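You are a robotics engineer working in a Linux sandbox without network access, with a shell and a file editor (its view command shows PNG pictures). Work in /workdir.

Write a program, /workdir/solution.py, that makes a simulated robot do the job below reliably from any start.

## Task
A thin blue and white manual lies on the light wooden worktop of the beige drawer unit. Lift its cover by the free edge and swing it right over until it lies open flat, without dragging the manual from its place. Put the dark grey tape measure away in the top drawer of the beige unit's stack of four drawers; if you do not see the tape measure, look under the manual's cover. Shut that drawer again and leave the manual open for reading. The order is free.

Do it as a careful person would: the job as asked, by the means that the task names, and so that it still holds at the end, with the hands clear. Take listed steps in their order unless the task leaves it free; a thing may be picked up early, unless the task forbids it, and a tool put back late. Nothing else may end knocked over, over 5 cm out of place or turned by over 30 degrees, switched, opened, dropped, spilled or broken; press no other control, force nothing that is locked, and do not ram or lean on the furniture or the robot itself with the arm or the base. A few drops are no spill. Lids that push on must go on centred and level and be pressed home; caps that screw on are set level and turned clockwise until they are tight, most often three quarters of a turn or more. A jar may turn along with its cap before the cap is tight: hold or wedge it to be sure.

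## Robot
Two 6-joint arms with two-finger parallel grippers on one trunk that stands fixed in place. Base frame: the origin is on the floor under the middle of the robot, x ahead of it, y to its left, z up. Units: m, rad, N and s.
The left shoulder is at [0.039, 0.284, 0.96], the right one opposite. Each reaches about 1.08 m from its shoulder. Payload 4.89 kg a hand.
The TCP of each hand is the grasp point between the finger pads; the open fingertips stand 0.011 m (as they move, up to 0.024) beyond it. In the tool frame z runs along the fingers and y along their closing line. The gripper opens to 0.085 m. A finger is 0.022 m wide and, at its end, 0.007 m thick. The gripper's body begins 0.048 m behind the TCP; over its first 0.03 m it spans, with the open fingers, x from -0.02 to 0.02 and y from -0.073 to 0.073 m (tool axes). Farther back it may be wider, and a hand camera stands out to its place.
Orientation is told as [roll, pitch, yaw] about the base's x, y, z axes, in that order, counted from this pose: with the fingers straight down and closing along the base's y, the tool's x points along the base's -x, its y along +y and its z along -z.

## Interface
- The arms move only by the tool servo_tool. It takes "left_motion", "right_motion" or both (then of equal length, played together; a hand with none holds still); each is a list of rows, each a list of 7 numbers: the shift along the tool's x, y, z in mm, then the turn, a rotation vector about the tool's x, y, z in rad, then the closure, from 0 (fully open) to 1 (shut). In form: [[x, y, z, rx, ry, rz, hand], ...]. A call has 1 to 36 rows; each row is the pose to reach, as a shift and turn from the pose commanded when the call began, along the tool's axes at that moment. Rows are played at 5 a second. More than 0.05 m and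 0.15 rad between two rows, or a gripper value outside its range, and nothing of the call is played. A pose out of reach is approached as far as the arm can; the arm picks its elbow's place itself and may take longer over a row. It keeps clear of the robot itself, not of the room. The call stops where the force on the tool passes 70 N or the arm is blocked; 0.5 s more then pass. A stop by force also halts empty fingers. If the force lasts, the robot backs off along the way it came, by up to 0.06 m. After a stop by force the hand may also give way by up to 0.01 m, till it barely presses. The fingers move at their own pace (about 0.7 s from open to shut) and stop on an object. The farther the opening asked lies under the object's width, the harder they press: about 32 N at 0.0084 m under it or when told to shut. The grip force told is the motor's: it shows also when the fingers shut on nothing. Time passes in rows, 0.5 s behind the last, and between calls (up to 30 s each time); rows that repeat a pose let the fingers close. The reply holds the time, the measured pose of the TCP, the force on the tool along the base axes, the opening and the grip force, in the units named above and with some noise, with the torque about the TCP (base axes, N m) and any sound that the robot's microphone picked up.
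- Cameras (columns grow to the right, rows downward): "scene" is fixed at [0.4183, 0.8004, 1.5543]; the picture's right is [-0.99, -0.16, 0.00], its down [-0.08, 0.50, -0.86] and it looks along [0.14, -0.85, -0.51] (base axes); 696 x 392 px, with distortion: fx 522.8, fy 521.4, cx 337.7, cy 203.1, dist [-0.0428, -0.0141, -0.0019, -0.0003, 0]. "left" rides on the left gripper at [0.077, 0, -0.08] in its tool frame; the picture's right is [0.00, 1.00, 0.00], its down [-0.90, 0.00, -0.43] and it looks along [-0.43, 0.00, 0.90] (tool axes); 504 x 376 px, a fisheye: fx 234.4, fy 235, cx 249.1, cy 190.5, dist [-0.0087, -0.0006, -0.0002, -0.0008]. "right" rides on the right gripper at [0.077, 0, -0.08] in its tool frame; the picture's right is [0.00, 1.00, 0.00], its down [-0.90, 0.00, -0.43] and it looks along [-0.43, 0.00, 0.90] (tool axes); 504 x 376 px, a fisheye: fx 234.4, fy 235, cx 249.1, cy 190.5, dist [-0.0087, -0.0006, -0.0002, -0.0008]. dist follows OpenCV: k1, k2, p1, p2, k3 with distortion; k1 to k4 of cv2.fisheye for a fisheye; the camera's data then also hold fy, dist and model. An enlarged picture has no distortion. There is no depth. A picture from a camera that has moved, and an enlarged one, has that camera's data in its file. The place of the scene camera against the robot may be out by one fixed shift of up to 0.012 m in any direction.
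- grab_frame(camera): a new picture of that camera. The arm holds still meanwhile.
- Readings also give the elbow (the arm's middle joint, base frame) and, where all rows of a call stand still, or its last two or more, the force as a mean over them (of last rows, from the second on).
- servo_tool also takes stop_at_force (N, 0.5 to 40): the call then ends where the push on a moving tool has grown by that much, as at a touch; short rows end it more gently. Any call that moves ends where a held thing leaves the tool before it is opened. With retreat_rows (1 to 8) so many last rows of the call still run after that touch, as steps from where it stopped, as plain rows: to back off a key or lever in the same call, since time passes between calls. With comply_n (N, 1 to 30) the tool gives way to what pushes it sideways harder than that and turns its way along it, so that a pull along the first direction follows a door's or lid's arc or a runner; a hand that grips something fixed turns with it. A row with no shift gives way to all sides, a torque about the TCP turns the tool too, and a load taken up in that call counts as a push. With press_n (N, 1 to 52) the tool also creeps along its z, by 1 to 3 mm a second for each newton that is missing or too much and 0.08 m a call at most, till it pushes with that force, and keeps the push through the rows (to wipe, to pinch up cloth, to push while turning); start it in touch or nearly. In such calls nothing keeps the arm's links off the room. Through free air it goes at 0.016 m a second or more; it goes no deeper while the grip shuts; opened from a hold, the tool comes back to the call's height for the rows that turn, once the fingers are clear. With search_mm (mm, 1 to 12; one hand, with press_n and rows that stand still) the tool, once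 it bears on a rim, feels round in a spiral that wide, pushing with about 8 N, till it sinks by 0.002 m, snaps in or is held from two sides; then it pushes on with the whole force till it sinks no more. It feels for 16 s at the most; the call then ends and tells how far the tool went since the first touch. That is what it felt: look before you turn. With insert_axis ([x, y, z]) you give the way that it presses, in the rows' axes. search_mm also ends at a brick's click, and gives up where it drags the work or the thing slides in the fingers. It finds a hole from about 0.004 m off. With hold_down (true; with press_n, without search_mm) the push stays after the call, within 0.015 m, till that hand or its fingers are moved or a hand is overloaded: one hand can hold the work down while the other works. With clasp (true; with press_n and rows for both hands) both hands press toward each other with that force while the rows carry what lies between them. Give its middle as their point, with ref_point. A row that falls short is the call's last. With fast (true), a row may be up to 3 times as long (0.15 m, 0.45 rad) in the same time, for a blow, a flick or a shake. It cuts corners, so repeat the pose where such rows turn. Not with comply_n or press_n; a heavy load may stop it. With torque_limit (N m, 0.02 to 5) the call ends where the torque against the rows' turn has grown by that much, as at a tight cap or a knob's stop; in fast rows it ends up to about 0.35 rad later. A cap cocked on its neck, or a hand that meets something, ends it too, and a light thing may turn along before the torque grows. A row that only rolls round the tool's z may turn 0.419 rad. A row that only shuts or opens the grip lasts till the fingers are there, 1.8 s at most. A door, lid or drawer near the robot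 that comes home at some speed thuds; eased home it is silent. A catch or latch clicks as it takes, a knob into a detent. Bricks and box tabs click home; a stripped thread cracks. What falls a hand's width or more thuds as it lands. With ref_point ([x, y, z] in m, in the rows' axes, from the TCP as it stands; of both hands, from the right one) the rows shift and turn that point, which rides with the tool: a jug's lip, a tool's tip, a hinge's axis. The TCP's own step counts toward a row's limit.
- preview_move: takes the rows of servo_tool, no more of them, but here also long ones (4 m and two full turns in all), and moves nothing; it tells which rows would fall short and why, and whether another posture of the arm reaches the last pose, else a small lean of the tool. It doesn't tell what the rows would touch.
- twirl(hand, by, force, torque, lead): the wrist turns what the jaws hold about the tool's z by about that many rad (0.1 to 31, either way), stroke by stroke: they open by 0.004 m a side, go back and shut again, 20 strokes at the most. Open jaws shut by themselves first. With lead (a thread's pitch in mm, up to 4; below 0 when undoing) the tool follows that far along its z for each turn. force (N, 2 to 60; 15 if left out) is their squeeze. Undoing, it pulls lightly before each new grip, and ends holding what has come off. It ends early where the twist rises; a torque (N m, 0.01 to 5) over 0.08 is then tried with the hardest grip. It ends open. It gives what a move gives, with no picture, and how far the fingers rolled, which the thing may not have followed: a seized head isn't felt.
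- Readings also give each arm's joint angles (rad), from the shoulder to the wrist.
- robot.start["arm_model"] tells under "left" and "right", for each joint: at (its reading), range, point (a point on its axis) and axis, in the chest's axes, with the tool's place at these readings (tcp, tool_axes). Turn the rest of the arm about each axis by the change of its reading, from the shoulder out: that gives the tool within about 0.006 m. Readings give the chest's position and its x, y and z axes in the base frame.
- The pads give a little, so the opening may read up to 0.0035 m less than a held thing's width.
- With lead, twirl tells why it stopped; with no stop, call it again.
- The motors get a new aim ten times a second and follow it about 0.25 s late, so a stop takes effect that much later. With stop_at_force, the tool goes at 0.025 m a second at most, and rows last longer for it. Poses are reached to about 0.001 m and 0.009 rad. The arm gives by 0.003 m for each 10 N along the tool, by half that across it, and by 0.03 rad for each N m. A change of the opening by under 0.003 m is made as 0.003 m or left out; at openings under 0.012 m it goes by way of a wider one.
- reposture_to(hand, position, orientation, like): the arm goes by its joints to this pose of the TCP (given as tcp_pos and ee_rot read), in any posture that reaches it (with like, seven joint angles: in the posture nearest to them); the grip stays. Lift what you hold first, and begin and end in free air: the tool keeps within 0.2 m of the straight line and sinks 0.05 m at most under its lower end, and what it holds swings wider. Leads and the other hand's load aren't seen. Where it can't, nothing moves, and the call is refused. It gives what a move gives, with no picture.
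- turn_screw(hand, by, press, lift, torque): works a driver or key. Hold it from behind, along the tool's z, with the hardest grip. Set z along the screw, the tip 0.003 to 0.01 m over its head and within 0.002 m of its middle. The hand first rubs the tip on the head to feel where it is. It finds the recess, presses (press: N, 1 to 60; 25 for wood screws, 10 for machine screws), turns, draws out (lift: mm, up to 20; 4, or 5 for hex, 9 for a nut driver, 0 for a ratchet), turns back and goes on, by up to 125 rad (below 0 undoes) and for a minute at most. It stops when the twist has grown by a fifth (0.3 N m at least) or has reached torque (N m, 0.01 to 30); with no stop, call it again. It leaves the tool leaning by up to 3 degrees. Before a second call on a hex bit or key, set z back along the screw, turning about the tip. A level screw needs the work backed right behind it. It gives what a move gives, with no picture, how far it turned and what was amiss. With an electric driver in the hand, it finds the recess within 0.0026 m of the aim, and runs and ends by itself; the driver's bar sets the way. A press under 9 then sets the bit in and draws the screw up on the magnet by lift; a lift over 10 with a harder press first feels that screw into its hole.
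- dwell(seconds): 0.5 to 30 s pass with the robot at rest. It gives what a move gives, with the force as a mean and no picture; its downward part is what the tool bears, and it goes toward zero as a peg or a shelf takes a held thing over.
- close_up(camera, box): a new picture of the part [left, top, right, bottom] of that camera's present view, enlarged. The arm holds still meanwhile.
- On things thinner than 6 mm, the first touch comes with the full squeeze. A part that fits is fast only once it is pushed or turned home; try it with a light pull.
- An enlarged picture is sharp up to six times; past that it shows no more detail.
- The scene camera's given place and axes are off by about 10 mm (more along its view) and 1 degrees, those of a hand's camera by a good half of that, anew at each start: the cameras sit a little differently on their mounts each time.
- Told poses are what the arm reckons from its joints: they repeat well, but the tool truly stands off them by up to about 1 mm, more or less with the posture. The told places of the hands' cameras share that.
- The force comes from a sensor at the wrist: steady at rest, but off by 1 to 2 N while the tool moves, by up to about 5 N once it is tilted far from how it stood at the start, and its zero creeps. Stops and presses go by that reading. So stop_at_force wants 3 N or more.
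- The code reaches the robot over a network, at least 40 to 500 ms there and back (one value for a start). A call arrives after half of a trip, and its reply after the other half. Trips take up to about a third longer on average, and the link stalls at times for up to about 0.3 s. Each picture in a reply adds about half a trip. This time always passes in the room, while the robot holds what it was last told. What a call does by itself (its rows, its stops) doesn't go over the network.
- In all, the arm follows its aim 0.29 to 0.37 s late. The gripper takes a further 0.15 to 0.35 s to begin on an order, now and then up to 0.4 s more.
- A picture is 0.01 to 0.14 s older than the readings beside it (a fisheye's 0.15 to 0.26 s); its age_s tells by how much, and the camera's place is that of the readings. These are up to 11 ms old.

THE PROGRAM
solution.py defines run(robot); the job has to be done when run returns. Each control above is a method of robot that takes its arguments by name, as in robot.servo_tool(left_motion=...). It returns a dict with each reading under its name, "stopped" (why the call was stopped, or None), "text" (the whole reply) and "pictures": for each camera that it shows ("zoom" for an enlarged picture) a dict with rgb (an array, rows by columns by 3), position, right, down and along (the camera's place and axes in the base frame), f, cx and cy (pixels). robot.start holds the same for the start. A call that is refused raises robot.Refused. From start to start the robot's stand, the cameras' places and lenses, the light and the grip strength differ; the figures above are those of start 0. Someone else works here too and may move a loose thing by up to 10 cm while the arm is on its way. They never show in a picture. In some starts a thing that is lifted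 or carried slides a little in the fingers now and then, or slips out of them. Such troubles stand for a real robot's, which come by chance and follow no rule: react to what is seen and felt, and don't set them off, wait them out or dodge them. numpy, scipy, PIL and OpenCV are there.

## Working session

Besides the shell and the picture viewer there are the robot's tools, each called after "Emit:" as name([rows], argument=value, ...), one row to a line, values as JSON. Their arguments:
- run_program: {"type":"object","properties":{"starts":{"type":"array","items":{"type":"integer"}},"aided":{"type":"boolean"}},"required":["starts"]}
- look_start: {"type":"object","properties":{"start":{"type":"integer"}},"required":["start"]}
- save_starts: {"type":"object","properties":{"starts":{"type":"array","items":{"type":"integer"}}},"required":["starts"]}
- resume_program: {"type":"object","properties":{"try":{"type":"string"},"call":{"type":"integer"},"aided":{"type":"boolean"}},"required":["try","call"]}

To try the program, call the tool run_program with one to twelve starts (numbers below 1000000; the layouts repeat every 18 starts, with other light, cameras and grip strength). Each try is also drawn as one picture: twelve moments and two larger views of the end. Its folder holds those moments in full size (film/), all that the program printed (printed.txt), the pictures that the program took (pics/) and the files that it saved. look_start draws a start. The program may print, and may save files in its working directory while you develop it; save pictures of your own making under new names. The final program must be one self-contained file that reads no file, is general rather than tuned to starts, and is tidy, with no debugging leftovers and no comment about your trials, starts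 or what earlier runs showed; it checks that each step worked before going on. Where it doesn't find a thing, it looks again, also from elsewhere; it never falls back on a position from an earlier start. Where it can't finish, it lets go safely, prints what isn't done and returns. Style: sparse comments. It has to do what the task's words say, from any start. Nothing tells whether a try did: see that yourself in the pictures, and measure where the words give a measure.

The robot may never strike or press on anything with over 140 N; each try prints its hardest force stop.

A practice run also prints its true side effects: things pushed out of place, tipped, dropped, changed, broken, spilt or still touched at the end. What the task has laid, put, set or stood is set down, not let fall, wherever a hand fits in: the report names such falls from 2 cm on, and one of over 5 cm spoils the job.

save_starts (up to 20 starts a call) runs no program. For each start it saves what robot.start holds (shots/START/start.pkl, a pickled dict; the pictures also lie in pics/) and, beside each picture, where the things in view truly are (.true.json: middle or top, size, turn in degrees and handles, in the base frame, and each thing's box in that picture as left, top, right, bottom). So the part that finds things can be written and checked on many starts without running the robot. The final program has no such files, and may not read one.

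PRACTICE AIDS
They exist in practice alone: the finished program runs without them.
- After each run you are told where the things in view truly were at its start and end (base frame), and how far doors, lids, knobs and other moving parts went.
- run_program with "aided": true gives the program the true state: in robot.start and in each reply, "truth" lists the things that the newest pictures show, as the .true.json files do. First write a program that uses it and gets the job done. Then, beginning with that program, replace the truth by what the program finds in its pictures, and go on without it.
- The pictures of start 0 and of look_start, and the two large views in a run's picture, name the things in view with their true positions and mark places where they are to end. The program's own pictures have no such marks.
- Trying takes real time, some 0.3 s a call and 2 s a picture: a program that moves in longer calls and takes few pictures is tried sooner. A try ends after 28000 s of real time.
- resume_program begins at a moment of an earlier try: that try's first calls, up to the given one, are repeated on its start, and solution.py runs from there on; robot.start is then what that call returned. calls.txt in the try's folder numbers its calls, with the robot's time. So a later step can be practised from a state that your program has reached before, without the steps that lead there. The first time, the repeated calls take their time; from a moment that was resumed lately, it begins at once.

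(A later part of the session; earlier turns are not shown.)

View /workdir/view/g0.png

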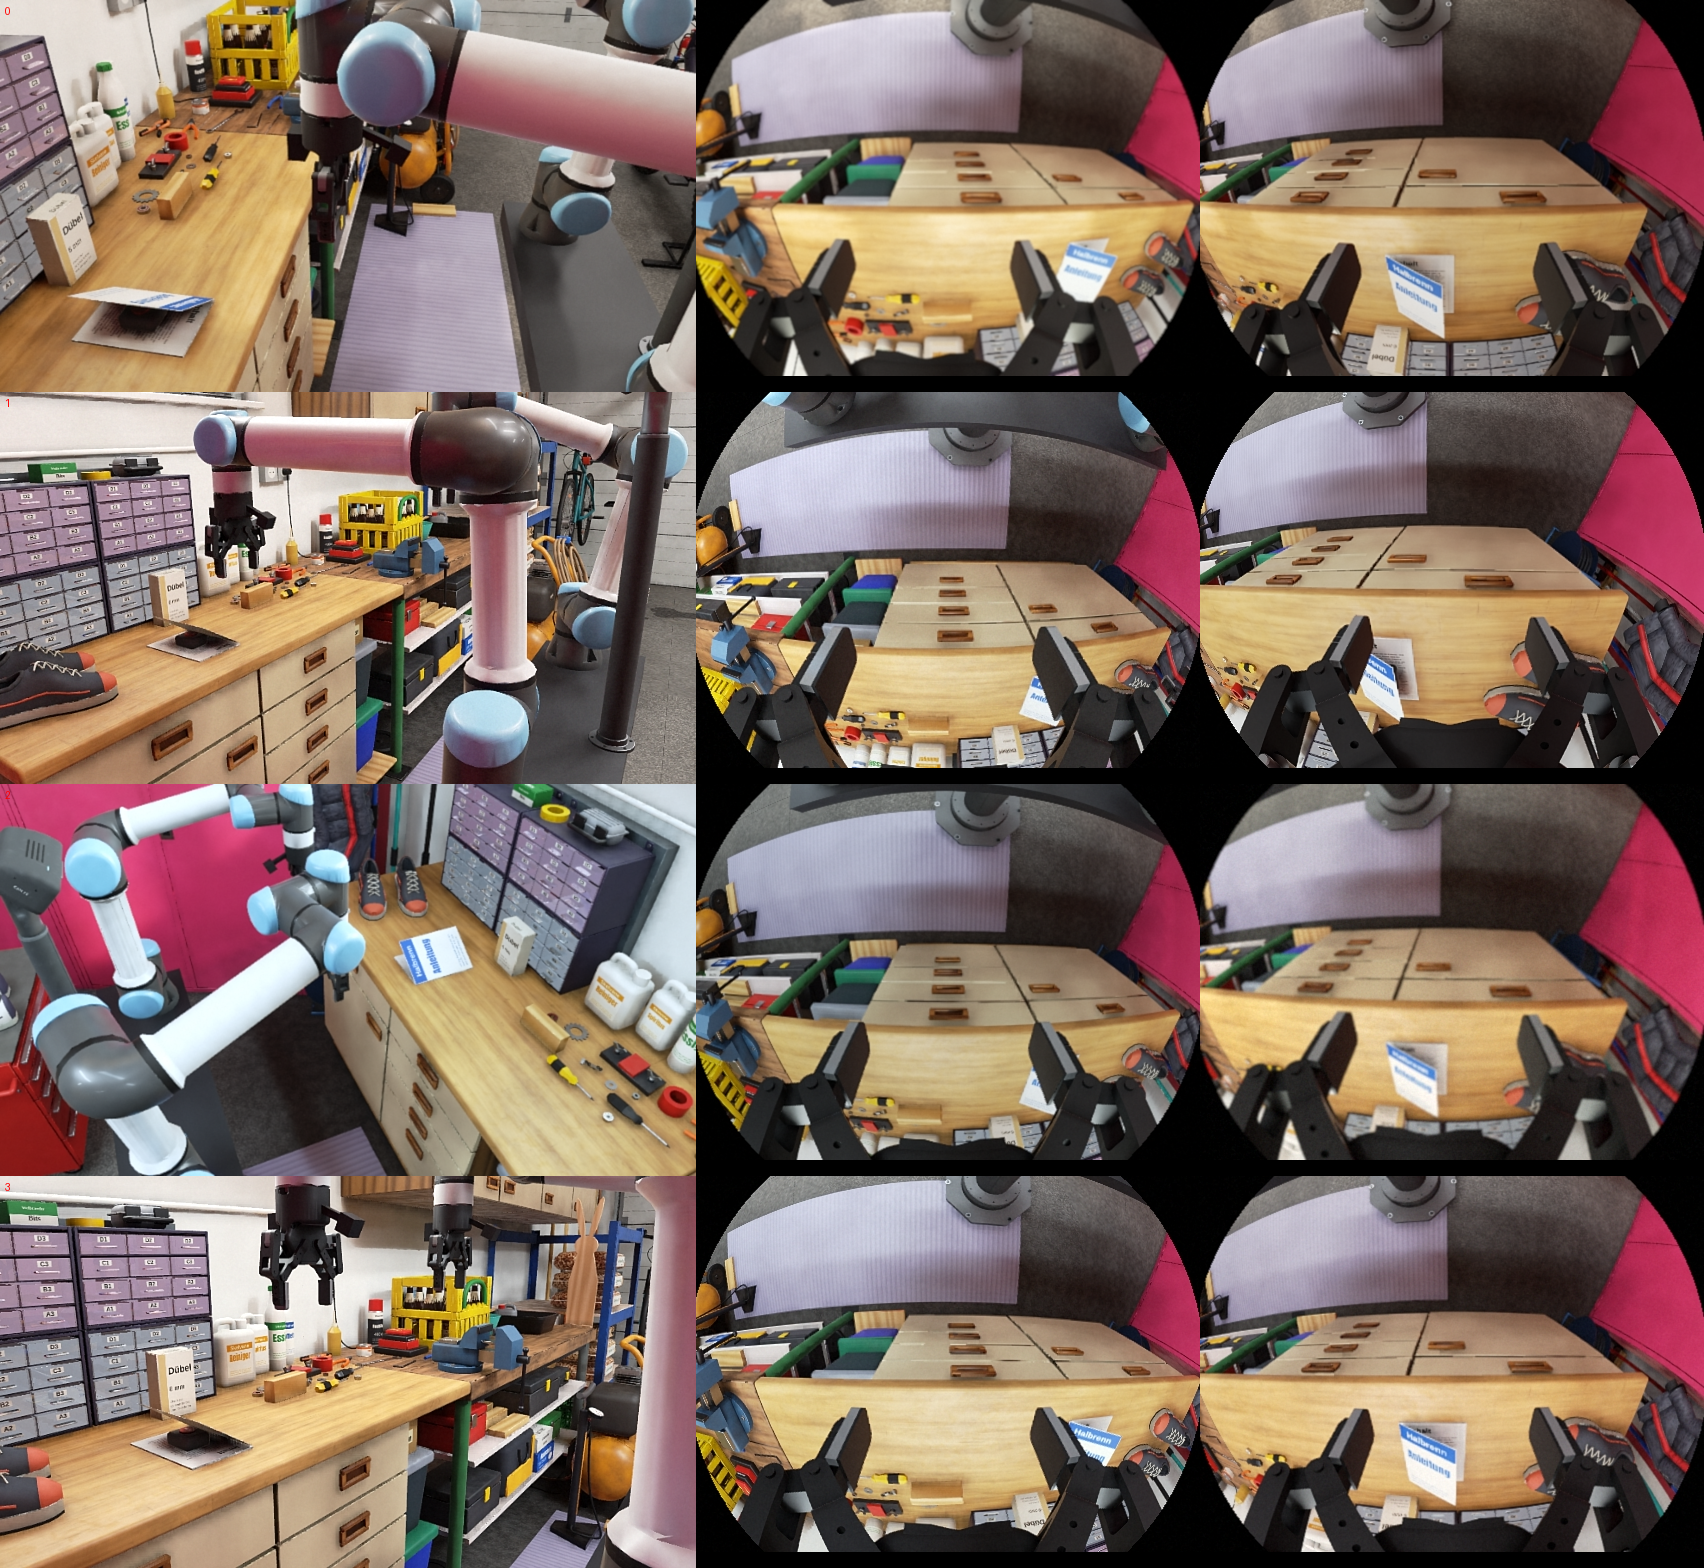

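View /workdir/view/g12.png

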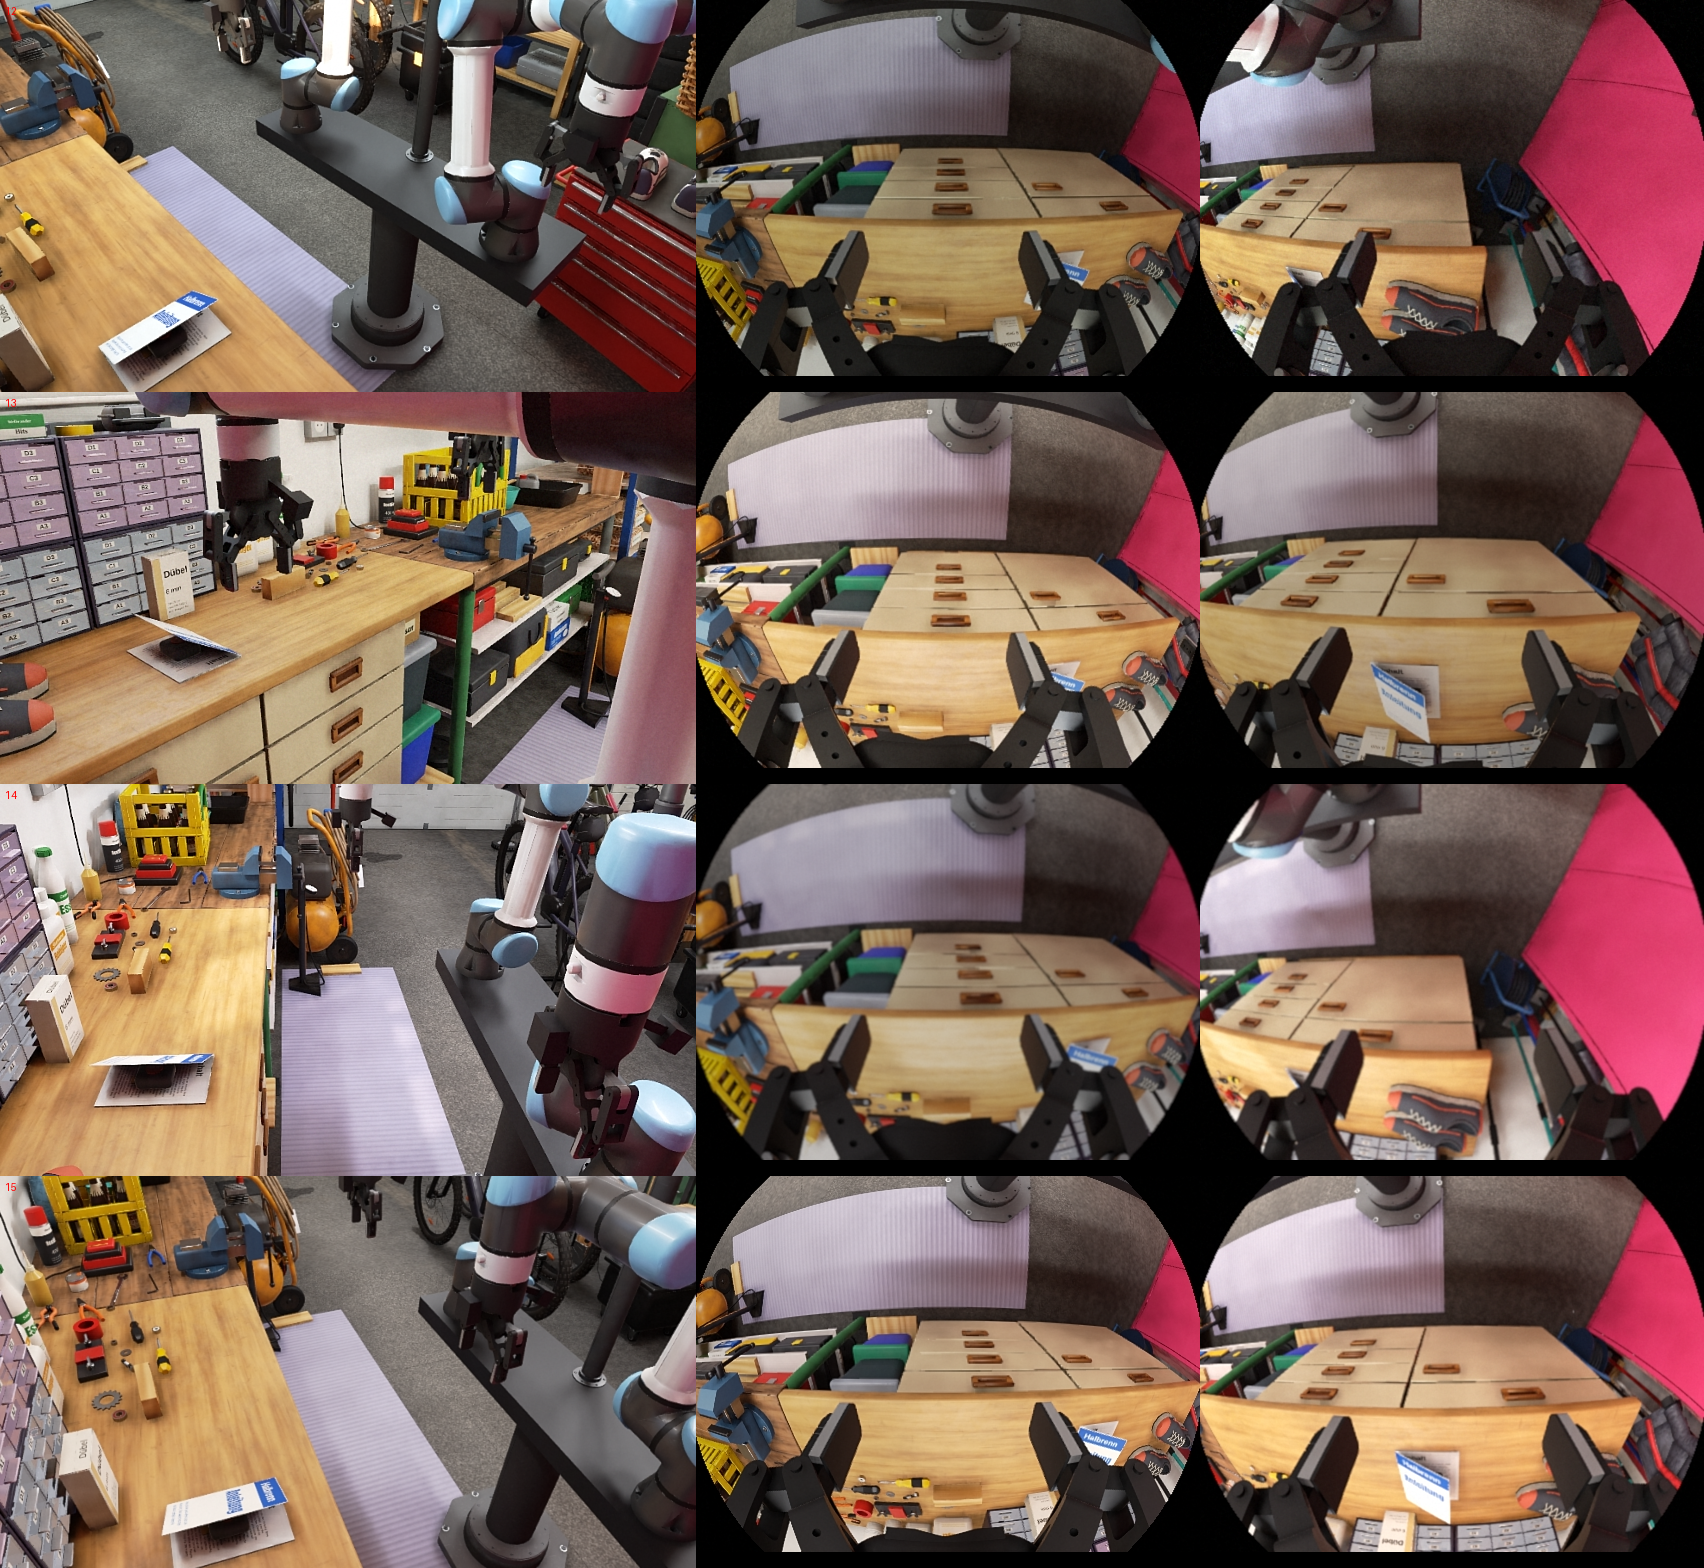

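```bash
cd /workdir; python3 -c "
import pickle,json,glob
for s in range(20):
    d=pickle.load(open(f'shots/{s}/start.pkl','rb'))
    print(s, d['left_joint angles'], d['right_joint angles'])
    for c in ('left','right'):
        p=d['pictures'][c]; print('    ',c,p['rgb'].shape,p['f'],p['fy'],p['cx'],p['cy'],p['dist'],p['model'], (p['position']-d[c+'_tcp_pos']).round(4), p['along'])
    p=d['pictures']['scene']; print('    scene',p['rgb'].shape,p['f'],p['model'])
"
```

```text
0 [0.154, -0.012, 0.0, 1.478, 1.464, 1.571, 0.154] [0.038, -0.099, 0.0, 1.408, 1.309, 1.569, 0.038]
     left (376, 504, 3) 234.4 235.0 249.1 190.5 [-0.0087 -0.0006 -0.0002 -0.0008] fisheye [-0.0778  0.0002  0.0796] [ 0.4303  0.001  -0.9027]
     right (376, 504, 3) 234.4 235.0 249.1 190.5 [-0.0087 -0.0006 -0.0002 -0.0008] fisheye [-0.0762 -0.0009  0.0804] [ 0.4307  0.0025 -0.9026]
    scene (392, 696, 3) 522.8 radial
1 [-0.12, 0.075, 0.0, 1.44, 1.515, 1.571, -0.12] [0.408, -0.201, 0.0, 1.436, 1.236, 1.567, 0.41]
     left (376, 504, 3) 234.4 235.0 249.1 190.5 [-0.0087 -0.0006 -0.0002 -0.0008] fisheye [-0.0771  0.0012  0.0794] [ 0.4316  0.0011 -0.902 ]
     right (376, 504, 3) 234.4 235.0 249.1 190.5 [-0.0087 -0.0006 -0.0002 -0.0008] fisheye [-0.0777 -0.0006  0.0805] [ 0.4306  0.0021 -0.9025]
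    scene (392, 696, 3) 522.8 radial
2 [0.152, -0.005, 0.0, 1.396, 1.391, 1.571, 0.15] [0.286, -0.099, 0.0, 1.445, 1.347, 1.571, 0.286]
     left (376, 504, 3) 234.4 235.0 249.1 190.5 [-0.0087 -0.0006 -0.0002 -0.0008] fisheye [-0.0757 -0.0004  0.0794] [ 0.4299 -0.0017 -0.9029]
     right (376, 504, 3) 234.4 235.0 249.1 190.5 [-0.0087 -0.0006 -0.0002 -0.0008] fisheye [-0.0776  0.0009  0.0803] [ 4.311e-01 -7.000e-04 -9.023e-01]
    scene (392, 696, 3) 522.8 radial
3 [0.201, 0.038, 0.0, 1.398, 1.436, 1.571, 0.199] [0.127, -0.035, 0.0, 1.456, 1.421, 1.571, 0.126]
     left (376, 504, 3) 234.4 235.0 249.1 190.5 [-0.0087 -0.0006 -0.0002 -0.0008] fisheye [-0.0764  0.0008  0.0796] [ 4.299e-01 -2.000e-04 -9.029e-01]
     right (376, 504, 3) 234.4 235.0 249.1 190.5 [-0.0087 -0.0006 -0.0002 -0.0008] fisheye [-0.0781  0.      0.0802] [ 4.288e-01  5.000e-04 -9.034e-01]
    scene (392, 696, 3) 522.8 radial
4 [-0.981, -0.33, 0.0, 1.669, 1.337, 1.571, -0.981] [0.288, -0.106, 0.0, 1.501, 1.395, 1.571, 0.288]
     left (376, 504, 3) 234.4 235.0 249.1 190.5 [-0.0087 -0.0006 -0.0002 -0.0008] fisheye [-0.077   0.0007  0.0797] [ 0.4306  0.0014 -0.9025]
     right (376, 504, 3) 234.4 235.0 249.1 190.5 [-0.0087 -0.0006 -0.0002 -0.0008] fisheye [-0.0773 -0.0011  0.0801] [ 0.432   0.0014 -0.9019]
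    scene (392, 696, 3) 522.8 radial
5 [0.309, -0.079, 0.0, 1.429, 1.351, 1.569, 0.307] [0.297, -0.094, 0.0, 1.475, 1.381, 1.571, 0.297]
     left (376, 504, 3) 234.4 235.0 249.1 190.5 [-0.0087 -0.0006 -0.0002 -0.0008] fisheye [-0.0775  0.001   0.0797] [ 0.43   -0.0022 -0.9027]
     right (376, 504, 3) 234.4 235.0 249.1 190.5 [-0.0087 -0.0006 -0.0002 -0.0008] fisheye [-0.0772 -0.0012  0.0799] [ 4.319e-01 -8.000e-04 -9.019e-01]
    scene (392, 696, 3) 522.8 radial
6 [-0.949, -0.316, 0.0, 1.534, 1.22, 1.571, -0.949] [0.246, -0.147, 0.0, 1.489, 1.346, 1.571, 0.244]
     left (376, 504, 3) 234.4 235.0 249.1 190.5 [-0.0087 -0.0006 -0.0002 -0.0008] fisheye [-0.078   0.0008  0.0795] [ 4.304e-01  4.000e-04 -9.026e-01]
     right (376, 504, 3) 234.4 235.0 249.1 190.5 [-0.0087 -0.0006 -0.0002 -0.0008] fisheye [-0.077  -0.0014  0.0799] [ 0.4313  0.0012 -0.9022]
    scene (392, 696, 3) 522.8 radial
7 [0.239, -0.134, 0.0, 1.4, 1.267, 1.569, 0.237] [0.094, 0.033, 0.0, 1.422, 1.456, 1.571, 0.094]
     left (376, 504, 3) 234.4 235.0 249.1 190.5 [-0.0087 -0.0006 -0.0002 -0.0008] fisheye [-0.077  -0.0006  0.0794] [ 0.4305 -0.0035 -0.9025]
     right (376, 504, 3) 234.4 235.0 249.1 190.5 [-0.0087 -0.0006 -0.0002 -0.0008] fisheye [-0.0757  0.0006  0.08  ] [ 0.4298 -0.0021 -0.903 ]
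    scene (392, 696, 3) 522.8 radial
8 [0.173, 0.005, 0.0, 1.468, 1.473, 1.571, 0.171] [0.117, -0.051, 0.0, 1.552, 1.499, 1.571, 0.117]
     left (376, 504, 3) 234.4 235.0 249.1 190.5 [-0.0087 -0.0006 -0.0002 -0.0008] fisheye [-0.0767  0.0004  0.0796] [ 4.304e-01  8.000e-04 -9.026e-01]
     right (376, 504, 3) 234.4 235.0 249.1 190.5 [-0.0087 -0.0006 -0.0002 -0.0008] fisheye [-0.0774 -0.0003  0.0801] [ 4.306e-01  6.000e-04 -9.025e-01]
    scene (392, 696, 3) 522.8 radial
9 [0.262, 0.096, 0.0, 1.417, 1.513, 1.571, 0.262] [0.246, -0.131, 0.0, 1.407, 1.278, 1.571, 0.244]
     left (376, 504, 3) 234.4 235.0 249.1 190.5 [-0.0087 -0.0006 -0.0002 -0.0008] fisheye [-0.078  -0.0007  0.0796] [ 0.4311  0.     -0.9023]
     right (376, 504, 3) 234.4 235.0 249.1 190.5 [-0.0087 -0.0006 -0.0002 -0.0008] fisheye [-0.0762 -0.0004  0.0805] [ 4.318e-01  4.000e-04 -9.020e-01]
    scene (392, 696, 3) 522.8 radial
10 [0.183, -0.18, 0.0, 1.407, 1.227, 1.571, 0.183] [0.225, -0.155, 0.0, 1.461, 1.304, 1.571, 0.225]
     left (376, 504, 3) 234.4 235.0 249.1 190.5 [-0.0087 -0.0006 -0.0002 -0.0008] fisheye [-0.0763 -0.0009  0.0796] [ 0.431  -0.001  -0.9024]
     right (376, 504, 3) 234.4 235.0 249.1 190.5 [-0.0087 -0.0006 -0.0002 -0.0008] fisheye [-0.0768  0.001   0.0801] [ 0.4314 -0.0011 -0.9022]
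    scene (392, 696, 3) 522.8 radial
11 [0.169, 0.01, 0.0, 1.403, 1.412, 1.571, 0.171] [0.127, -0.03, 0.0, 1.445, 1.415, 1.569, 0.127]
     left (376, 504, 3) 234.4 235.0 249.1 190.5 [-0.0087 -0.0006 -0.0002 -0.0008] fisheye [-0.0774  0.001   0.0797] [ 0.4296 -0.0012 -0.903 ]
     right (376, 504, 3) 234.4 235.0 249.1 190.5 [-0.0087 -0.0006 -0.0002 -0.0008] fisheye [-0.0769 -0.001   0.0799] [ 4.299e-01 -2.000e-04 -9.029e-01]
    scene (392, 696, 3) 522.8 radial
12 [-0.96, -0.333, 0.0, 1.593, 1.262, 1.571, -0.96] [0.267, -0.11, 0.0, 1.414, 1.306, 1.573, 0.267]
     left (376, 504, 3) 234.4 235.0 249.1 190.5 [-0.0087 -0.0006 -0.0002 -0.0008] fisheye [-0.0773 -0.0008  0.0797] [ 0.4306  0.0012 -0.9026]
     right (376, 504, 3) 234.4 235.0 249.1 190.5 [-0.0087 -0.0006 -0.0002 -0.0008] fisheye [-0.0762  0.0004  0.0802] [ 4.324e-01  6.000e-04 -9.017e-01]
    scene (392, 696, 3) 501.8 radial
13 [-0.007, -0.028, 0.0, 1.552, 1.524, 1.571, -0.007] [0.344, -0.038, 0.0, 1.401, 1.361, 1.571, 0.344]
     left (376, 504, 3) 234.4 235.0 249.1 190.5 [-0.0087 -0.0006 -0.0002 -0.0008] fisheye [-0.078  -0.0007  0.0794] [ 4.313e-01  6.000e-04 -9.021e-01]
     right (376, 504, 3) 234.4 235.0 249.1 190.5 [-0.0087 -0.0006 -0.0002 -0.0008] fisheye [-0.0755 -0.0002  0.0801] [ 4.303e-01  6.000e-04 -9.026e-01]
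    scene (392, 696, 3) 522.8 radial
14 [-0.908, -0.321, 0.0, 1.644, 1.323, 1.571, -0.908] [0.082, -0.079, 0.0, 1.491, 1.414, 1.573, 0.08]
     left (376, 504, 3) 234.4 235.0 249.1 190.5 [-0.0087 -0.0006 -0.0002 -0.0008] fisheye [-0.0765 -0.0011  0.0797] [ 0.4297  0.0013 -0.903 ]
     right (376, 504, 3) 234.4 235.0 249.1 190.5 [-0.0087 -0.0006 -0.0002 -0.0008] fisheye [-0.0766  0.0013  0.08  ] [ 4.307e-01 -2.000e-04 -9.026e-01]
    scene (392, 696, 3) 522.8 radial
15 [0.07, -0.089, 0.0, 1.531, 1.44, 1.571, 0.072] [0.113, -0.04, 0.0, 1.407, 1.367, 1.571, 0.113]
     left (376, 504, 3) 234.4 235.0 249.1 190.5 [-0.0087 -0.0006 -0.0002 -0.0008] fisheye [-0.0768 -0.0008  0.0796] [ 0.4306  0.0014 -0.9026]
     right (376, 504, 3) 234.4 235.0 249.1 190.5 [-0.0087 -0.0006 -0.0002 -0.0008] fisheye [-0.0762  0.0007  0.0803] [ 4.319e-01  7.000e-04 -9.019e-01]
    scene (392, 696, 3) 493.4 radial
16 [-0.956, -0.325, 0.0, 1.567, 1.239, 1.571, -0.958] [-0.079, 0.103, 0.0, 1.396, 1.497, 1.571, -0.079]
     left (376, 504, 3) 234.4 235.0 249.1 190.5 [-0.0087 -0.0006 -0.0002 -0.0008] fisheye [-0.0758  0.0004  0.0799] [ 0.4297 -0.0033 -0.903 ]
     right (376, 504, 3) 234.4 235.0 249.1 190.5 [-0.0087 -0.0006 -0.0002 -0.0008] fisheye [-0.0777  0.0005  0.0802] [ 0.4295 -0.001  -0.9031]
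    scene (392, 696, 3) 522.8 radial
17 [0.232, -0.154, 0.0, 1.468, 1.316, 1.571, 0.232] [0.082, -0.077, 0.0, 1.503, 1.424, 1.571, 0.082]
     left (376, 504, 3) 234.4 235.0 249.1 190.5 [-0.0087 -0.0006 -0.0002 -0.0008] fisheye [-0.077  -0.0009  0.0795] [ 0.4314 -0.0012 -0.9022]
     right (376, 504, 3) 234.4 235.0 249.1 190.5 [-0.0087 -0.0006 -0.0002 -0.0008] fisheye [-0.0762  0.0004  0.0803] [ 0.4296  0.     -0.903 ]
    scene (392, 696, 3) 522.8 radial
18 [0.25, -0.119, 0.0, 1.377, 1.258, 1.569, 0.25] [0.009, -0.131, 0.0, 1.468, 1.337, 1.571, 0.01]
     left (376, 504, 3) 234.4 235.0 249.1 190.5 [-0.0087 -0.0006 -0.0002 -0.0008] fisheye [-0.0772 -0.0009  0.0795] [ 0.4315 -0.0025 -0.9021]
     right (376, 504, 3) 234.4 235.0 249.1 190.5 [-0.0087 -0.0006 -0.0002 -0.0008] fisheye [-0.0759  0.0009  0.0798] [ 0.4318 -0.002  -0.9019]
    scene (392, 696, 3) 522.8 radial
19 [0.201, 0.031, 0.0, 1.499, 1.529, 1.571, 0.201] [0.122, -0.038, 0.0, 1.463, 1.424, 1.571, 0.122]
     left (376, 504, 3) 234.4 235.0 249.1 190.5 [-0.0087 -0.0006 -0.0002 -0.0008] fisheye [-0.0768 -0.001   0.0797] [ 4.303e-01 -1.000e-04 -9.027e-01]
     right (376, 504, 3) 234.4 235.0 249.1 190.5 [-0.0087 -0.0006 -0.0002 -0.0008] fisheye [-0.0765  0.0006  0.0799] [ 4.313e-01 -5.000e-04 -9.022e-01]
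    scene (392, 696, 3) 522.8 radial
```

```bash
mkdir -p /workdir/dev; cd /workdir; cat > dev/base.py <<'EOF'
import numpy as np, cv2, pickle
from scipy.spatial.transform import Rotation as Rot
DOWN = np.diag([-1.0, 1.0, -1.0])
def rot(axis, deg):
    return Rot.from_euler(axis, deg, degrees=True).as_matrix()
def frame(z, x):
    z = np.array(z, float); z /= np.linalg.norm(z)
    x = np.array(x, float); x = x - z * (x @ z); x /= np.linalg.norm(x)
    return np.column_stack([x, np.cross(z, x), z])
class Bot:
    def __init__(s, robot):
        s.robot = robot; s.last = robot.start; s.grip = {'left': 0.0, 'right': 0.0}
        for h in s.grip: s.grip[h] = float(np.clip(1 - s.last[h + '_gripper_width'] / 0.085, 0, 1))
    def pose(s, h):
        return np.array(s.last[h + '_tcp_pos']), Rot.from_euler('xyz', s.last[h + '_ee_rot']).as_matrix() @ DOWN
    def rows(s, h, way, step=0.04, turn=0.12):
        p0, R0 = s.pose(h); p, R = p0, R0; out = []
        for w in way:
            q, Q = np.array(w[0], float), w[1]
            if len(w) > 2: s.grip[h] = w[2]
            rv = Rot.from_matrix(R.T @ Q).as_rotvec()
            n = max(1, int(np.ceil(max(np.linalg.norm(q - p) / step, np.linalg.norm(rv) / turn))))
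            for i in range(1, n + 1):
                pi = p + (q - p) * i / n; Ri = R @ Rot.from_rotvec(rv * i / n).as_matrix()
                out.append((pi, Ri, s.grip[h]))
            p, R = q, Q
        return out
    def move(s, h, way, step=0.04, turn=0.12, **kw):
        pts = s.rows(h, way, step, turn)
        for i in range(0, len(pts), 34):
            p0, R0 = s.pose(h)
            rows = [[*(R0.T @ (p - p0) * 1000), *Rot.from_matrix(R0.T @ R).as_rotvec(), g] for p, R, g in pts[i:i + 34]]
            s.last = s.robot.servo_tool(**{h + '_motion': [[float(v) for v in r] for r in rows]}, **kw)
            r = s.last
            print(h, 't', r['t'], 'pos', r[h + '_tcp_pos'], 'aim', pts[i:i+34][-1][0].round(4), 'F', r[h + '_force'], 'w', r[h + '_gripper_width'], 'q', r[h + '_joint angles'], r['stopped'])
            if r['stopped']: print(r['text']); break
        return s.last
    def truth(s):
        for t in s.last.get('truth', []): print('   ', t)
EOF
cat > dev/kin.py <<'EOF'
import numpy as np, pickle
from scipy.spatial.transform import Rotation as Rot
from scipy.optimize import least_squares
M = pickle.load(open('/workdir/shots/0/start.pkl','rb'))['arm_model']
IDX=[0,1,3,4,5,6]
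def fk(h,q,pts=False):
    m=M[h]; R=np.eye(3); t=np.zeros(3); P=[]
    for i,qi in zip(IDX,q):
        a=np.array(m['axis'][i]); a=a/np.linalg.norm(a); p=np.array(m['point'][i])
        P.append(R@p+t+[0,0,.96])
        Ri=Rot.from_rotvec(a*(qi-m['at'][i])).as_matrix()
        t=t+R@(p-Ri@p); R=R@Ri
    p=R@np.array(m['tcp'])+t+[0,0,.96]; Q=R@np.array(m['tool_axes']).T
    return (p,Q,np.array(P)) if pts else (p,Q)
def home(h): return np.array(M[h]['at'])[IDX]
def ik(h,p,R,q0):
    rg=np.array(M[h]['range'])[IDX]
    def f(q):
        a,B=fk(h,q); return np.r_[a-p,0.3*Rot.from_matrix(R.T@B).as_rotvec()]
    r=least_squares(f,np.clip(q0,rg[:,0]+1e-4,rg[:,1]-1e-4),bounds=(rg[:,0],rg[:,1]))
    return r.x,np.linalg.norm(r.fun)
def path(h,way,q=None,verbose=True,n=6):
    q=home(h) if q is None else q
    p,R=fk(h,q); worst=0
    for w,W in way:
        w=np.array(w,float); rv=Rot.from_matrix(R.T@W).as_rotvec(); big=0
        for i in range(1,n+1):
            qn,e=ik(h,p+(w-p)*i/n,R@Rot.from_rotvec(rv*i/n).as_matrix(),q); big=max(big,np.abs(qn-q).max()); q=qn; worst=max(worst,e)
        p,R=w,W
        if verbose:
            P=fk(h,q,True)[2]
            print(w.round(3),'err %.4f'%e,'q',q.round(2),'dq %.2f'%big,'elbow',P[2].round(2),'w1',P[3].round(2),'w2',P[4].round(2),'w3',P[5].round(2))
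    return q,worst
EOF
cd dev; python3 -c "
from base import *; from kin import *
np.set_printoptions(suppress=True,linewidth=200)
for pitch in (45,60,75,90):
  print(pitch)
  R=rot('y',-pitch)@DOWN
  path('right',[([.5,-.2,1.1],R),([.55,-.16,.8],R),([.69,-.16,.787],R),([.42,-.16,.787],R)])
print('cover left')
for px,py in ((.88,.076),(.93,.126)):
  way=[]
  for a in (33,60,90,120,150,165):
    R=rot('x',a-90)@DOWN
    way.append(([px,py+.14*np.cos(np.radians(a)),.884+.14*np.sin(np.radians(a))],R))
  path('left',way); print(); path('right',way); print()
"
```

```text
45
[ 0.5 -0.2  1.1] err 0.0000 q [ 0.29 -0.25  2.27  2.78  1.77  0.21] dq 0.29 elbow [-0.04 -0.44  1.37] w1 [ 0.3  -0.34  1.2 ] w2 [ 0.26 -0.22  1.2 ] w3 [ 0.4 -0.2  1.2]
[ 0.55 -0.16  0.8 ] err 0.0000 q [0.35 0.68 2.34 3.77 1.82 0.25] dq 0.18 elbow [ 0.31 -0.32  1.29] w1 [ 0.35 -0.3   0.9 ] w2 [ 0.31 -0.19  0.9 ] w3 [ 0.45 -0.16  0.9 ]
[ 0.69  -0.16   0.787] err 0.0000 q [0.26 0.8  1.99 3.56 1.75 0.18] dq 0.06 elbow [ 0.35 -0.34  1.26] w1 [ 0.48 -0.3   0.89] w2 [ 0.45 -0.18  0.89] w3 [ 0.59 -0.16  0.89]
[ 0.42  -0.16   0.787] err 0.0000 q [0.51 0.72 2.58 4.02 1.92 0.38] dq 0.11 elbow [ 0.3  -0.28  1.28] w1 [ 0.25 -0.31  0.89] w2 [ 0.18 -0.2   0.89] w3 [ 0.32 -0.16  0.89]
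60
[ 0.5 -0.2  1.1] err 0.0000 q [ 0.33 -0.17  2.41  3.26  1.85  0.17] dq 0.41 elbow [-0.01 -0.44  1.38] w1 [ 0.28 -0.34  1.14] w2 [ 0.24 -0.22  1.14] w3 [ 0.38 -0.2   1.17]
[ 0.55 -0.16  0.8 ] err 0.0000 q [0.39 0.89 2.32 4.22 1.91 0.2 ] dq 0.20 elbow [ 0.36 -0.29  1.23] w1 [ 0.34 -0.3   0.84] w2 [ 0.29 -0.18  0.84] w3 [ 0.43 -0.16  0.87]
[ 0.69  -0.16   0.787] err 0.0000 q [0.28 0.95 1.99 3.97 1.81 0.14] dq 0.06 elbow [ 0.39 -0.32  1.21] w1 [ 0.47 -0.3   0.82] w2 [ 0.43 -0.17  0.82] w3 [ 0.57 -0.16  0.86]
[ 0.42  -0.16   0.787] err 0.0000 q [0.58 1.   2.52 4.49 2.07 0.32] dq 0.11 elbow [ 0.35 -0.22  1.19] w1 [ 0.23 -0.3   0.83] w2 [ 0.16 -0.19  0.83] w3 [ 0.3  -0.16  0.86]
75
[ 0.5 -0.2  1.1] err 0.0000 q [0.36 0.03 2.49 3.81 1.92 0.1 ] dq 0.55 elbow [ 0.07 -0.41  1.38] w1 [ 0.28 -0.33  1.07] w2 [ 0.24 -0.21  1.07] w3 [ 0.36 -0.2   1.14]
[ 0.55 -0.16  0.8 ] err 0.0000 q [0.42 1.1  2.21 4.6  1.97 0.11] dq 0.20 elbow [ 0.4  -0.26  1.15] w1 [ 0.34 -0.29  0.77] w2 [ 0.29 -0.17  0.77] w3 [ 0.41 -0.16  0.84]
[ 0.69  -0.16   0.787] err 0.0000 q [0.29 1.13 1.9  4.33 1.85 0.08] dq 0.06 elbow [ 0.43 -0.3   1.14] w1 [ 0.47 -0.29  0.75] w2 [ 0.43 -0.17  0.75] w3 [ 0.55 -0.16  0.82]
[ 0.42  -0.16   0.787] err 0.0122 q [0.66 1.18 2.38 4.76 2.23 0.22] dq 0.12 elbow [ 0.36 -0.17  1.12] w1 [ 0.24 -0.27  0.76] w2 [ 0.16 -0.17  0.76] w3 [ 0.29 -0.15  0.83]
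90
[ 0.5 -0.2  1.1] err 0.0000 q [0.37 0.3  2.48 4.35 1.94 0.  ] dq 0.63 elbow [ 0.17 -0.37  1.37] w1 [ 0.3  -0.32  1.  ] w2 [ 0.26 -0.2   1.  ] w3 [ 0.36 -0.2   1.1 ]
[ 0.55 -0.16  0.8 ] err 0.0267 q [0.46 1.21 2.06 4.76 2.07 0.03] dq 0.19 elbow [ 0.41 -0.24  1.11] w1 [ 0.37 -0.26  0.72] w2 [ 0.31 -0.14  0.72] w3 [ 0.42 -0.14  0.81]
[ 0.69  -0.16   0.787] err 0.0000 q [0.3  1.29 1.75 4.61 1.87 0.  ] dq 0.06 elbow [ 0.45 -0.29  1.08] w1 [ 0.49 -0.28  0.69] w2 [ 0.45 -0.16  0.69] w3 [ 0.55 -0.16  0.79]
[ 0.42  -0.16   0.787] err 0.0622 q [0.78 1.21 2.21 4.76 2.44 0.16] dq 0.14 elbow [ 0.34 -0.14  1.11] w1 [ 0.26 -0.21  0.73] w2 [ 0.17 -0.12  0.73] w3 [ 0.29 -0.11  0.82]
cover left
[0.88  0.193 0.96 ] err 0.0000 q [-0.14  0.91  0.95  1.65  0.59 -0.24] dq 0.21 elbow [0.39 0.46 1.22] w1 [0.77 0.51 1.11] w2 [0.78 0.38 1.11] w3 [0.88 0.31 1.04]
[0.88  0.146 1.005] err 0.0000 q [0.02 0.89 0.71 1.62 1.05 0.03] dq 0.08 elbow [0.39 0.41 1.23] w1 [0.78 0.4  1.21] w2 [0.78 0.27 1.21] w3 [0.88 0.22 1.13]
[0.88  0.076 1.024] err 0.0150 q [0.24 1.18 0.03 1.25 1.57 0.24] dq 0.22 elbow [0.44 0.32 1.12] w1 [0.8  0.23 1.26] w2 [0.77 0.11 1.26] w3 [0.87 0.08 1.16]
[0.88  0.006 1.005] err 0.0737 q [0.43 1.24 0.03 1.22 2.05 0.41] dq 0.08 elbow [0.42 0.24 1.1 ] w1 [0.76 0.09 1.21] w2 [ 0.71 -0.03  1.21] w3 [ 0.82 -0.03  1.11]
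[ 0.88  -0.045  0.954] err 0.1266 q [0.56 1.37 0.03 1.1  2.5  0.56] dq 0.08 elbow [0.41 0.19 1.04] w1 [ 0.74 -0.01  1.11] w2 [ 0.67 -0.12  1.11] w3 [ 0.78 -0.09  1.02]
[ 0.88  -0.059  0.92 ] err 0.1503 q [0.59 1.45 0.03 0.99 2.71 0.66] dq 0.04 elbow [0.41 0.18 1.01] w1 [ 0.73 -0.04  1.05] w2 [ 0.66 -0.14  1.05] w3 [ 0.77 -0.11  0.96]

[0.88  0.193 0.96 ] err 0.2005 q [0.67 1.38 0.03 1.27 2.44 0.52] dq 0.50 elbow [ 0.38 -0.16  1.04] w1 [0.69 0.08 1.1 ] w2 [0.61 0.18 1.1 ] w3 [0.73 0.18 1.03]
[0.88  0.146 1.005] err 0.1415 q [0.56 1.27 0.03 1.35 2.02 0.48] dq 0.07 elbow [ 0.4  -0.2   1.09] w1 [0.72 0.   1.19] w2 [0.65 0.11 1.19] w3 [0.77 0.13 1.1 ]
[0.88  0.076 1.024] err 0.0640 q [0.39 1.21 0.03 1.38 1.55 0.39] dq 0.08 elbow [ 0.43 -0.26  1.11] w1 [ 0.77 -0.12  1.23] w2 [ 0.72 -0.    1.23] w3 [0.82 0.04 1.15]
[0.88  0.006 1.005] err 0.0000 q [0.2  1.08 0.37 1.57 1.06 0.23] dq 0.34 elbow [ 0.43 -0.34  1.16] w1 [ 0.81 -0.26  1.2 ] w2 [ 0.78 -0.13  1.2 ] w3 [ 0.88 -0.07  1.13]
[ 0.88  -0.045  0.954] err 0.0000 q [0.04 0.99 0.91 1.96 0.52 0.08] dq 0.16 elbow [ 0.41 -0.4   1.19] w1 [ 0.79 -0.39  1.07] w2 [ 0.78 -0.26  1.07] w3 [ 0.88 -0.17  1.03]
[ 0.88  -0.059  0.92 ] err 0.0000 q [-0.01  1.06  0.99  2.02  0.26 -0.03] dq 0.04 elbow [ 0.43 -0.42  1.17] w1 [ 0.78 -0.42  0.99] w2 [ 0.78 -0.29  0.99] w3 [ 0.88 -0.2   0.96]

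[0.93  0.243 0.96 ] err 0.0000 q [-0.18  1.08  0.6   1.4   0.6  -0.33] dq 0.35 elbow [0.43 0.48 1.16] w1 [0.81 0.55 1.12] w2 [0.84 0.43 1.12] w3 [0.93 0.36 1.04]
[0.93  0.196 1.005] err 0.0000 q [-0.04  1.1   0.3   1.38  1.05 -0.04] dq 0.10 elbow [0.44 0.43 1.15] w1 [0.83 0.44 1.22] w2 [0.83 0.31 1.22] w3 [0.93 0.27 1.13]
[0.93  0.126 1.024] err 0.0356 q [0.17 1.19 0.03 1.31 1.56 0.17] dq 0.17 elbow [0.45 0.35 1.12] w1 [0.81 0.28 1.25] w2 [0.79 0.16 1.25] w3 [0.9  0.14 1.16]
[0.93  0.056 1.005] err 0.0846 q [0.36 1.26 0.03 1.3  2.06 0.32] dq 0.09 elbow [0.44 0.27 1.09] w1 [0.79 0.13 1.2 ] w2 [0.74 0.02 1.2 ] w3 [0.85 0.02 1.11]
[0.93  0.005 0.954] err 0.1290 q [0.49 1.39 0.03 1.2  2.54 0.45] dq 0.08 elbow [0.42 0.22 1.04] w1 [0.77 0.03 1.09] w2 [ 0.71 -0.08  1.09] w3 [ 0.82 -0.05  1.02]
[ 0.93  -0.009  0.92 ] err 0.1487 q [0.53 1.47 0.03 1.11 2.76 0.53] dq 0.04 elbow [0.42 0.2  1.  ] w1 [0.76 0.01 1.03] w2 [ 0.7  -0.1   1.03] w3 [ 0.81 -0.06  0.96]

[0.93  0.243 0.96 ] err 0.2524 q [0.67 1.4  0.03 1.44 2.46 0.41] dq 0.89 elbow [ 0.38 -0.15  1.03] w1 [0.69 0.09 1.08] w2 [0.61 0.19 1.08] w3 [0.74 0.19 1.02]
[0.93  0.196 1.005] err 0.1934 q [0.57 1.3  0.03 1.49 2.01 0.44] dq 0.08 elbow [ 0.4  -0.19  1.08] w1 [0.72 0.01 1.17] w2 [0.65 0.12 1.17] w3 [0.77 0.14 1.09]
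[0.93  0.126 1.024] err 0.1139 q [0.41 1.24 0.03 1.52 1.54 0.41] dq 0.08 elbow [ 0.43 -0.25  1.1 ] w1 [ 0.77 -0.1   1.21] w2 [0.72 0.01 1.21] w3 [0.83 0.06 1.14]
[0.93  0.056 1.005] err 0.0366 q [0.24 1.28 0.03 1.54 1.05 0.32] dq 0.08 elbow [ 0.45 -0.32  1.08] w1 [ 0.82 -0.23  1.18] w2 [ 0.79 -0.1   1.18] w3 [ 0.89 -0.03  1.12]
[0.93  0.005 0.954] err 0.0000 q [0.09 1.22 0.48 1.85 0.53 0.18] dq 0.18 elbow [ 0.46 -0.38  1.11] w1 [ 0.84 -0.34  1.06] w2 [ 0.83 -0.21  1.06] w3 [ 0.93 -0.12  1.03]
[ 0.93  -0.009  0.92 ] err 0.0000 q [0.05 1.27 0.61 2.06 0.27 0.19] dq 0.04 elbow [ 0.47 -0.39  1.09] w1 [ 0.84 -0.37  0.96] w2 [ 0.83 -0.25  0.96] w3 [ 0.93 -0.15  0.96]
```

```bash
cd /workdir; cat dev/base.py > solution.py; cat >> solution.py <<'EOF'
def run(robot):
    b = Bot(robot)
    R = rot('y', -45) @ DOWN
    b.move('right', [([.5, -.16, 1.05], R), ([.56, -.16, .83], rot('y', -60) @ DOWN)])
    robot.grab_frame(camera='right')
    b.move('right', [([.62, -.16, .80], rot('y', -60) @ DOWN)])
    r = robot.grab_frame(camera='right'); print(r['text'])
    r = robot.close_up(camera='right', box=[150, 100, 350, 250]); print(r['text']); print({k: v for k, v in r['pictures']['zoom'].items() if k != 'rgb'})
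    b.move('left', [([.74, .2, 1.1], rot('y', -10) @ DOWN)])
    print(b.last['text'], b.last['pictures'].keys())
    robot.grab_frame(camera='left')
    r = robot.close_up(camera='left', box=[130, 130, 330, 330])
    r = robot.close_up(camera='scene', box=[250, 230, 330, 310])
    r = robot.close_up(camera='scene', box=[60, 270, 220, 370])
    b.truth()
EOF
```

```text
(no output)
```

Emit:
run_program(starts=[0], aided=true)

```text
start 0: the program ran to its end; ended at 9 s after 10 calls; force stops 0; side effects: none; picture: runs/002_start0/film.png
truly, at the start (base frame, m): manual cover middle [0.88, 0.139, 0.924], turned to 32.7 degrees (shut 0.0, open 178.0); beige unit top drawer middle [0.902, -0.161, 0.742], slid to 0.0 (shut 0.0, open 0.4); tape measure middle [0.888, 0.155, 0.899], turned 0.0 degrees
truly, at the end (base frame, m): manual cover middle [0.88, 0.139, 0.924], turned to 32.7 degrees (shut 0.0, open 178.0); beige unit top drawer middle [0.902, -0.161, 0.742], slid to 0.0 (shut 0.0, open 0.4); tape measure middle [0.888, 0.155, 0.899], turned 0.0 degrees; manual middle [0.88, 0.15, 0.882], turned 90.0 degrees; beige unit second drawer middle [0.904, -0.161, 0.606], slid to 0.0 (shut 0.0, open 0.4); wooden block middle [1.0, -0.25, 0.91], turned -85.0 degrees; box middle [0.952, -0.285, 0.601], turned -94.0 degrees; screwdriver middle [0.963, -0.407, 0.893], turned -86.0 degrees; box middle [1.1, 0.04, 0.96], turned -90.0 degrees; beige unit third drawer middle [0.904, -0.161, 0.474], slid to 0.0 (shut 0.0, open 0.4); beige unit wide drawer middle [0.901, 0.391, 0.741], slid to 0.0 (shut 0.0, open 0.4); trainer middle [0.861, 0.571, 0.931], turned -110.0 degrees
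truly, parts that move: manual cover turns from 0 (shut) to 178 (open) degrees: 32.7 at the start, 32.7 to 32.7 on the way, 32.7 at the end; beige unit top drawer slides from 0 (shut) to 400 (open) mm: 0 at the start, 0 to 0 on the way, 0 at the end; beige unit second drawer slides from 0 (shut) to 400 (open) mm: 0 at the start, 0 to 0 on the way, 0 at the end; beige unit third drawer slides from 0 (shut) to 400 (open) mm: 0 at the start, 0 to 0 on the way, 0 at the end; beige unit wide drawer slides from 0 (shut) to 400 (open) mm: 0 at the start, 0 to 0 on the way, 0 at the end
223, 1.81, 1.595, 0.133]
left_elbow: [0.2297, 0.39, 1.3492]
right_tcp_pos: [0.6204, -0.1597, 0.7993]
right_ee_rot: [0.0, -1.05, 0.005]
right_force: [-0.1, -0.2, 1.2]
right_moment: [0.02, 0.29, 0.16]
right_gripper_width: 0.0852
right_gripper_force: 0.1
right_joint angles: [0.325, 0.899, 0.0, 2.166, 4.093, 1.847, 0.164]
right_elbow: [0.373, -0.3069, 1.2249]
left joints allow a turn about the tool's z of: [3.142, -2.793]
chest position: [0.0002, -0.0002, 0.9599]
chest axes: [[1.0, -0.0001, 0.0], [0.0001, 1.0, 0.0], [0.0, 0.0, 1.0]] dict_keys([])
    {'name': 'manual cover', 'centre': [0.88, 0.139, 0.924], 'handles': [[0.88, 0.199, 0.963]], 'moves': 'turns', 'axis': [1.0, 0.0, 0.0], 'pivot': [0.88, 0.076, 0.884], 'now': 32.7, 'shut_open': [0.0, 178.0]}
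    {'name': 'beige unit top drawer', 'centre': [0.902, -0.161, 0.742], 'handles': [[0.691, -0.16, 0.787]], 'moves': 'slides', 'axis': [-1.0, 0.0, 0.0], 'now': 0.0, 'shut_open': [0.0, 0.4]}
    {'name': 'tape measure', 'centre': [0.888, 0.155, 0.899], 'size': [0.085, 0.06, 0.03], 'yaw': 0.0, 'tilt': 0, 'foot_top_z': [0.884, 0.914]}
    {'name': 'manual', 'centre': [0.88, 0.15, 0.882], 'size': [0.148, 0.21, 0.004], 'yaw': 90.0, 'tilt': 0, 'foot_top_z': [0.88, 0.884]}
    {'name': 'beige unit second drawer', 'centre': [0.904, -0.161, 0.606], 'handles': [[0.691, -0.16, 0.645]], 'moves': 'slides', 'axis': [-1.0, 0.0, 0.0], 'now': 0.0, 'shut_open': [0.0, 0.4]}
    {'name': 'wooden block', 'centre': [1.0, -0.25, 0.91], 'size': [0.14, 0.036, 0.06], 'yaw': -85.0, 'tilt': 0, 'foot_top_z': [0.88, 0.94]}
    {'name': 'box', 'centre': [0.952, -0.285, 0.601], 'size': [0.11, 0.07, 0.04], 'yaw': -94.0, 'tilt': 0, 'foot_top_z': [0.581, 0.621]}
    {'name': 'screwdriver', 'centre': [0.963, -0.407, 0.893], 'size': [0.153, 0.026, 0.026], 'yaw': -86.0, 'tilt': 0, 'foot_top_z': [0.88, 0.906]}
    {'name': 'box', 'centre': [1.1, 0.04, 0.96], 'size': [0.1, 0.05, 0.16], 'yaw': -90.0, 'tilt': 0, 'foot_top_z': [0.88, 1.04]}
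    {'name': 'beige unit third drawer', 'centre': [0.904, -0.161, 0.474], 'handles': [[0.691, -0.16, 0.513]], 'moves': 'slides', 'axis': [-1.0, 0.0, 0.0], 'now': 0.0, 'shut_open': [0.0, 0.4]}
    {'name': 'beige unit wide drawer', 'centre': [0.901, 0.391, 0.741], 'handles': [[0.691, 0.39, 0.79]], 'moves': 'slides', 'axis': [-1.0, 0.0, 0.0], 'now': 0.0, 'shut_open': [0.0, 0.4]}
    {'name': 'trainer', 'centre': [0.861, 0.571, 0.931], 'size': [0.273, 0.092, 0.102], 'yaw': -110.0, 'tilt': 0, 'foot_top_z': [0.88, 0.982]}
```

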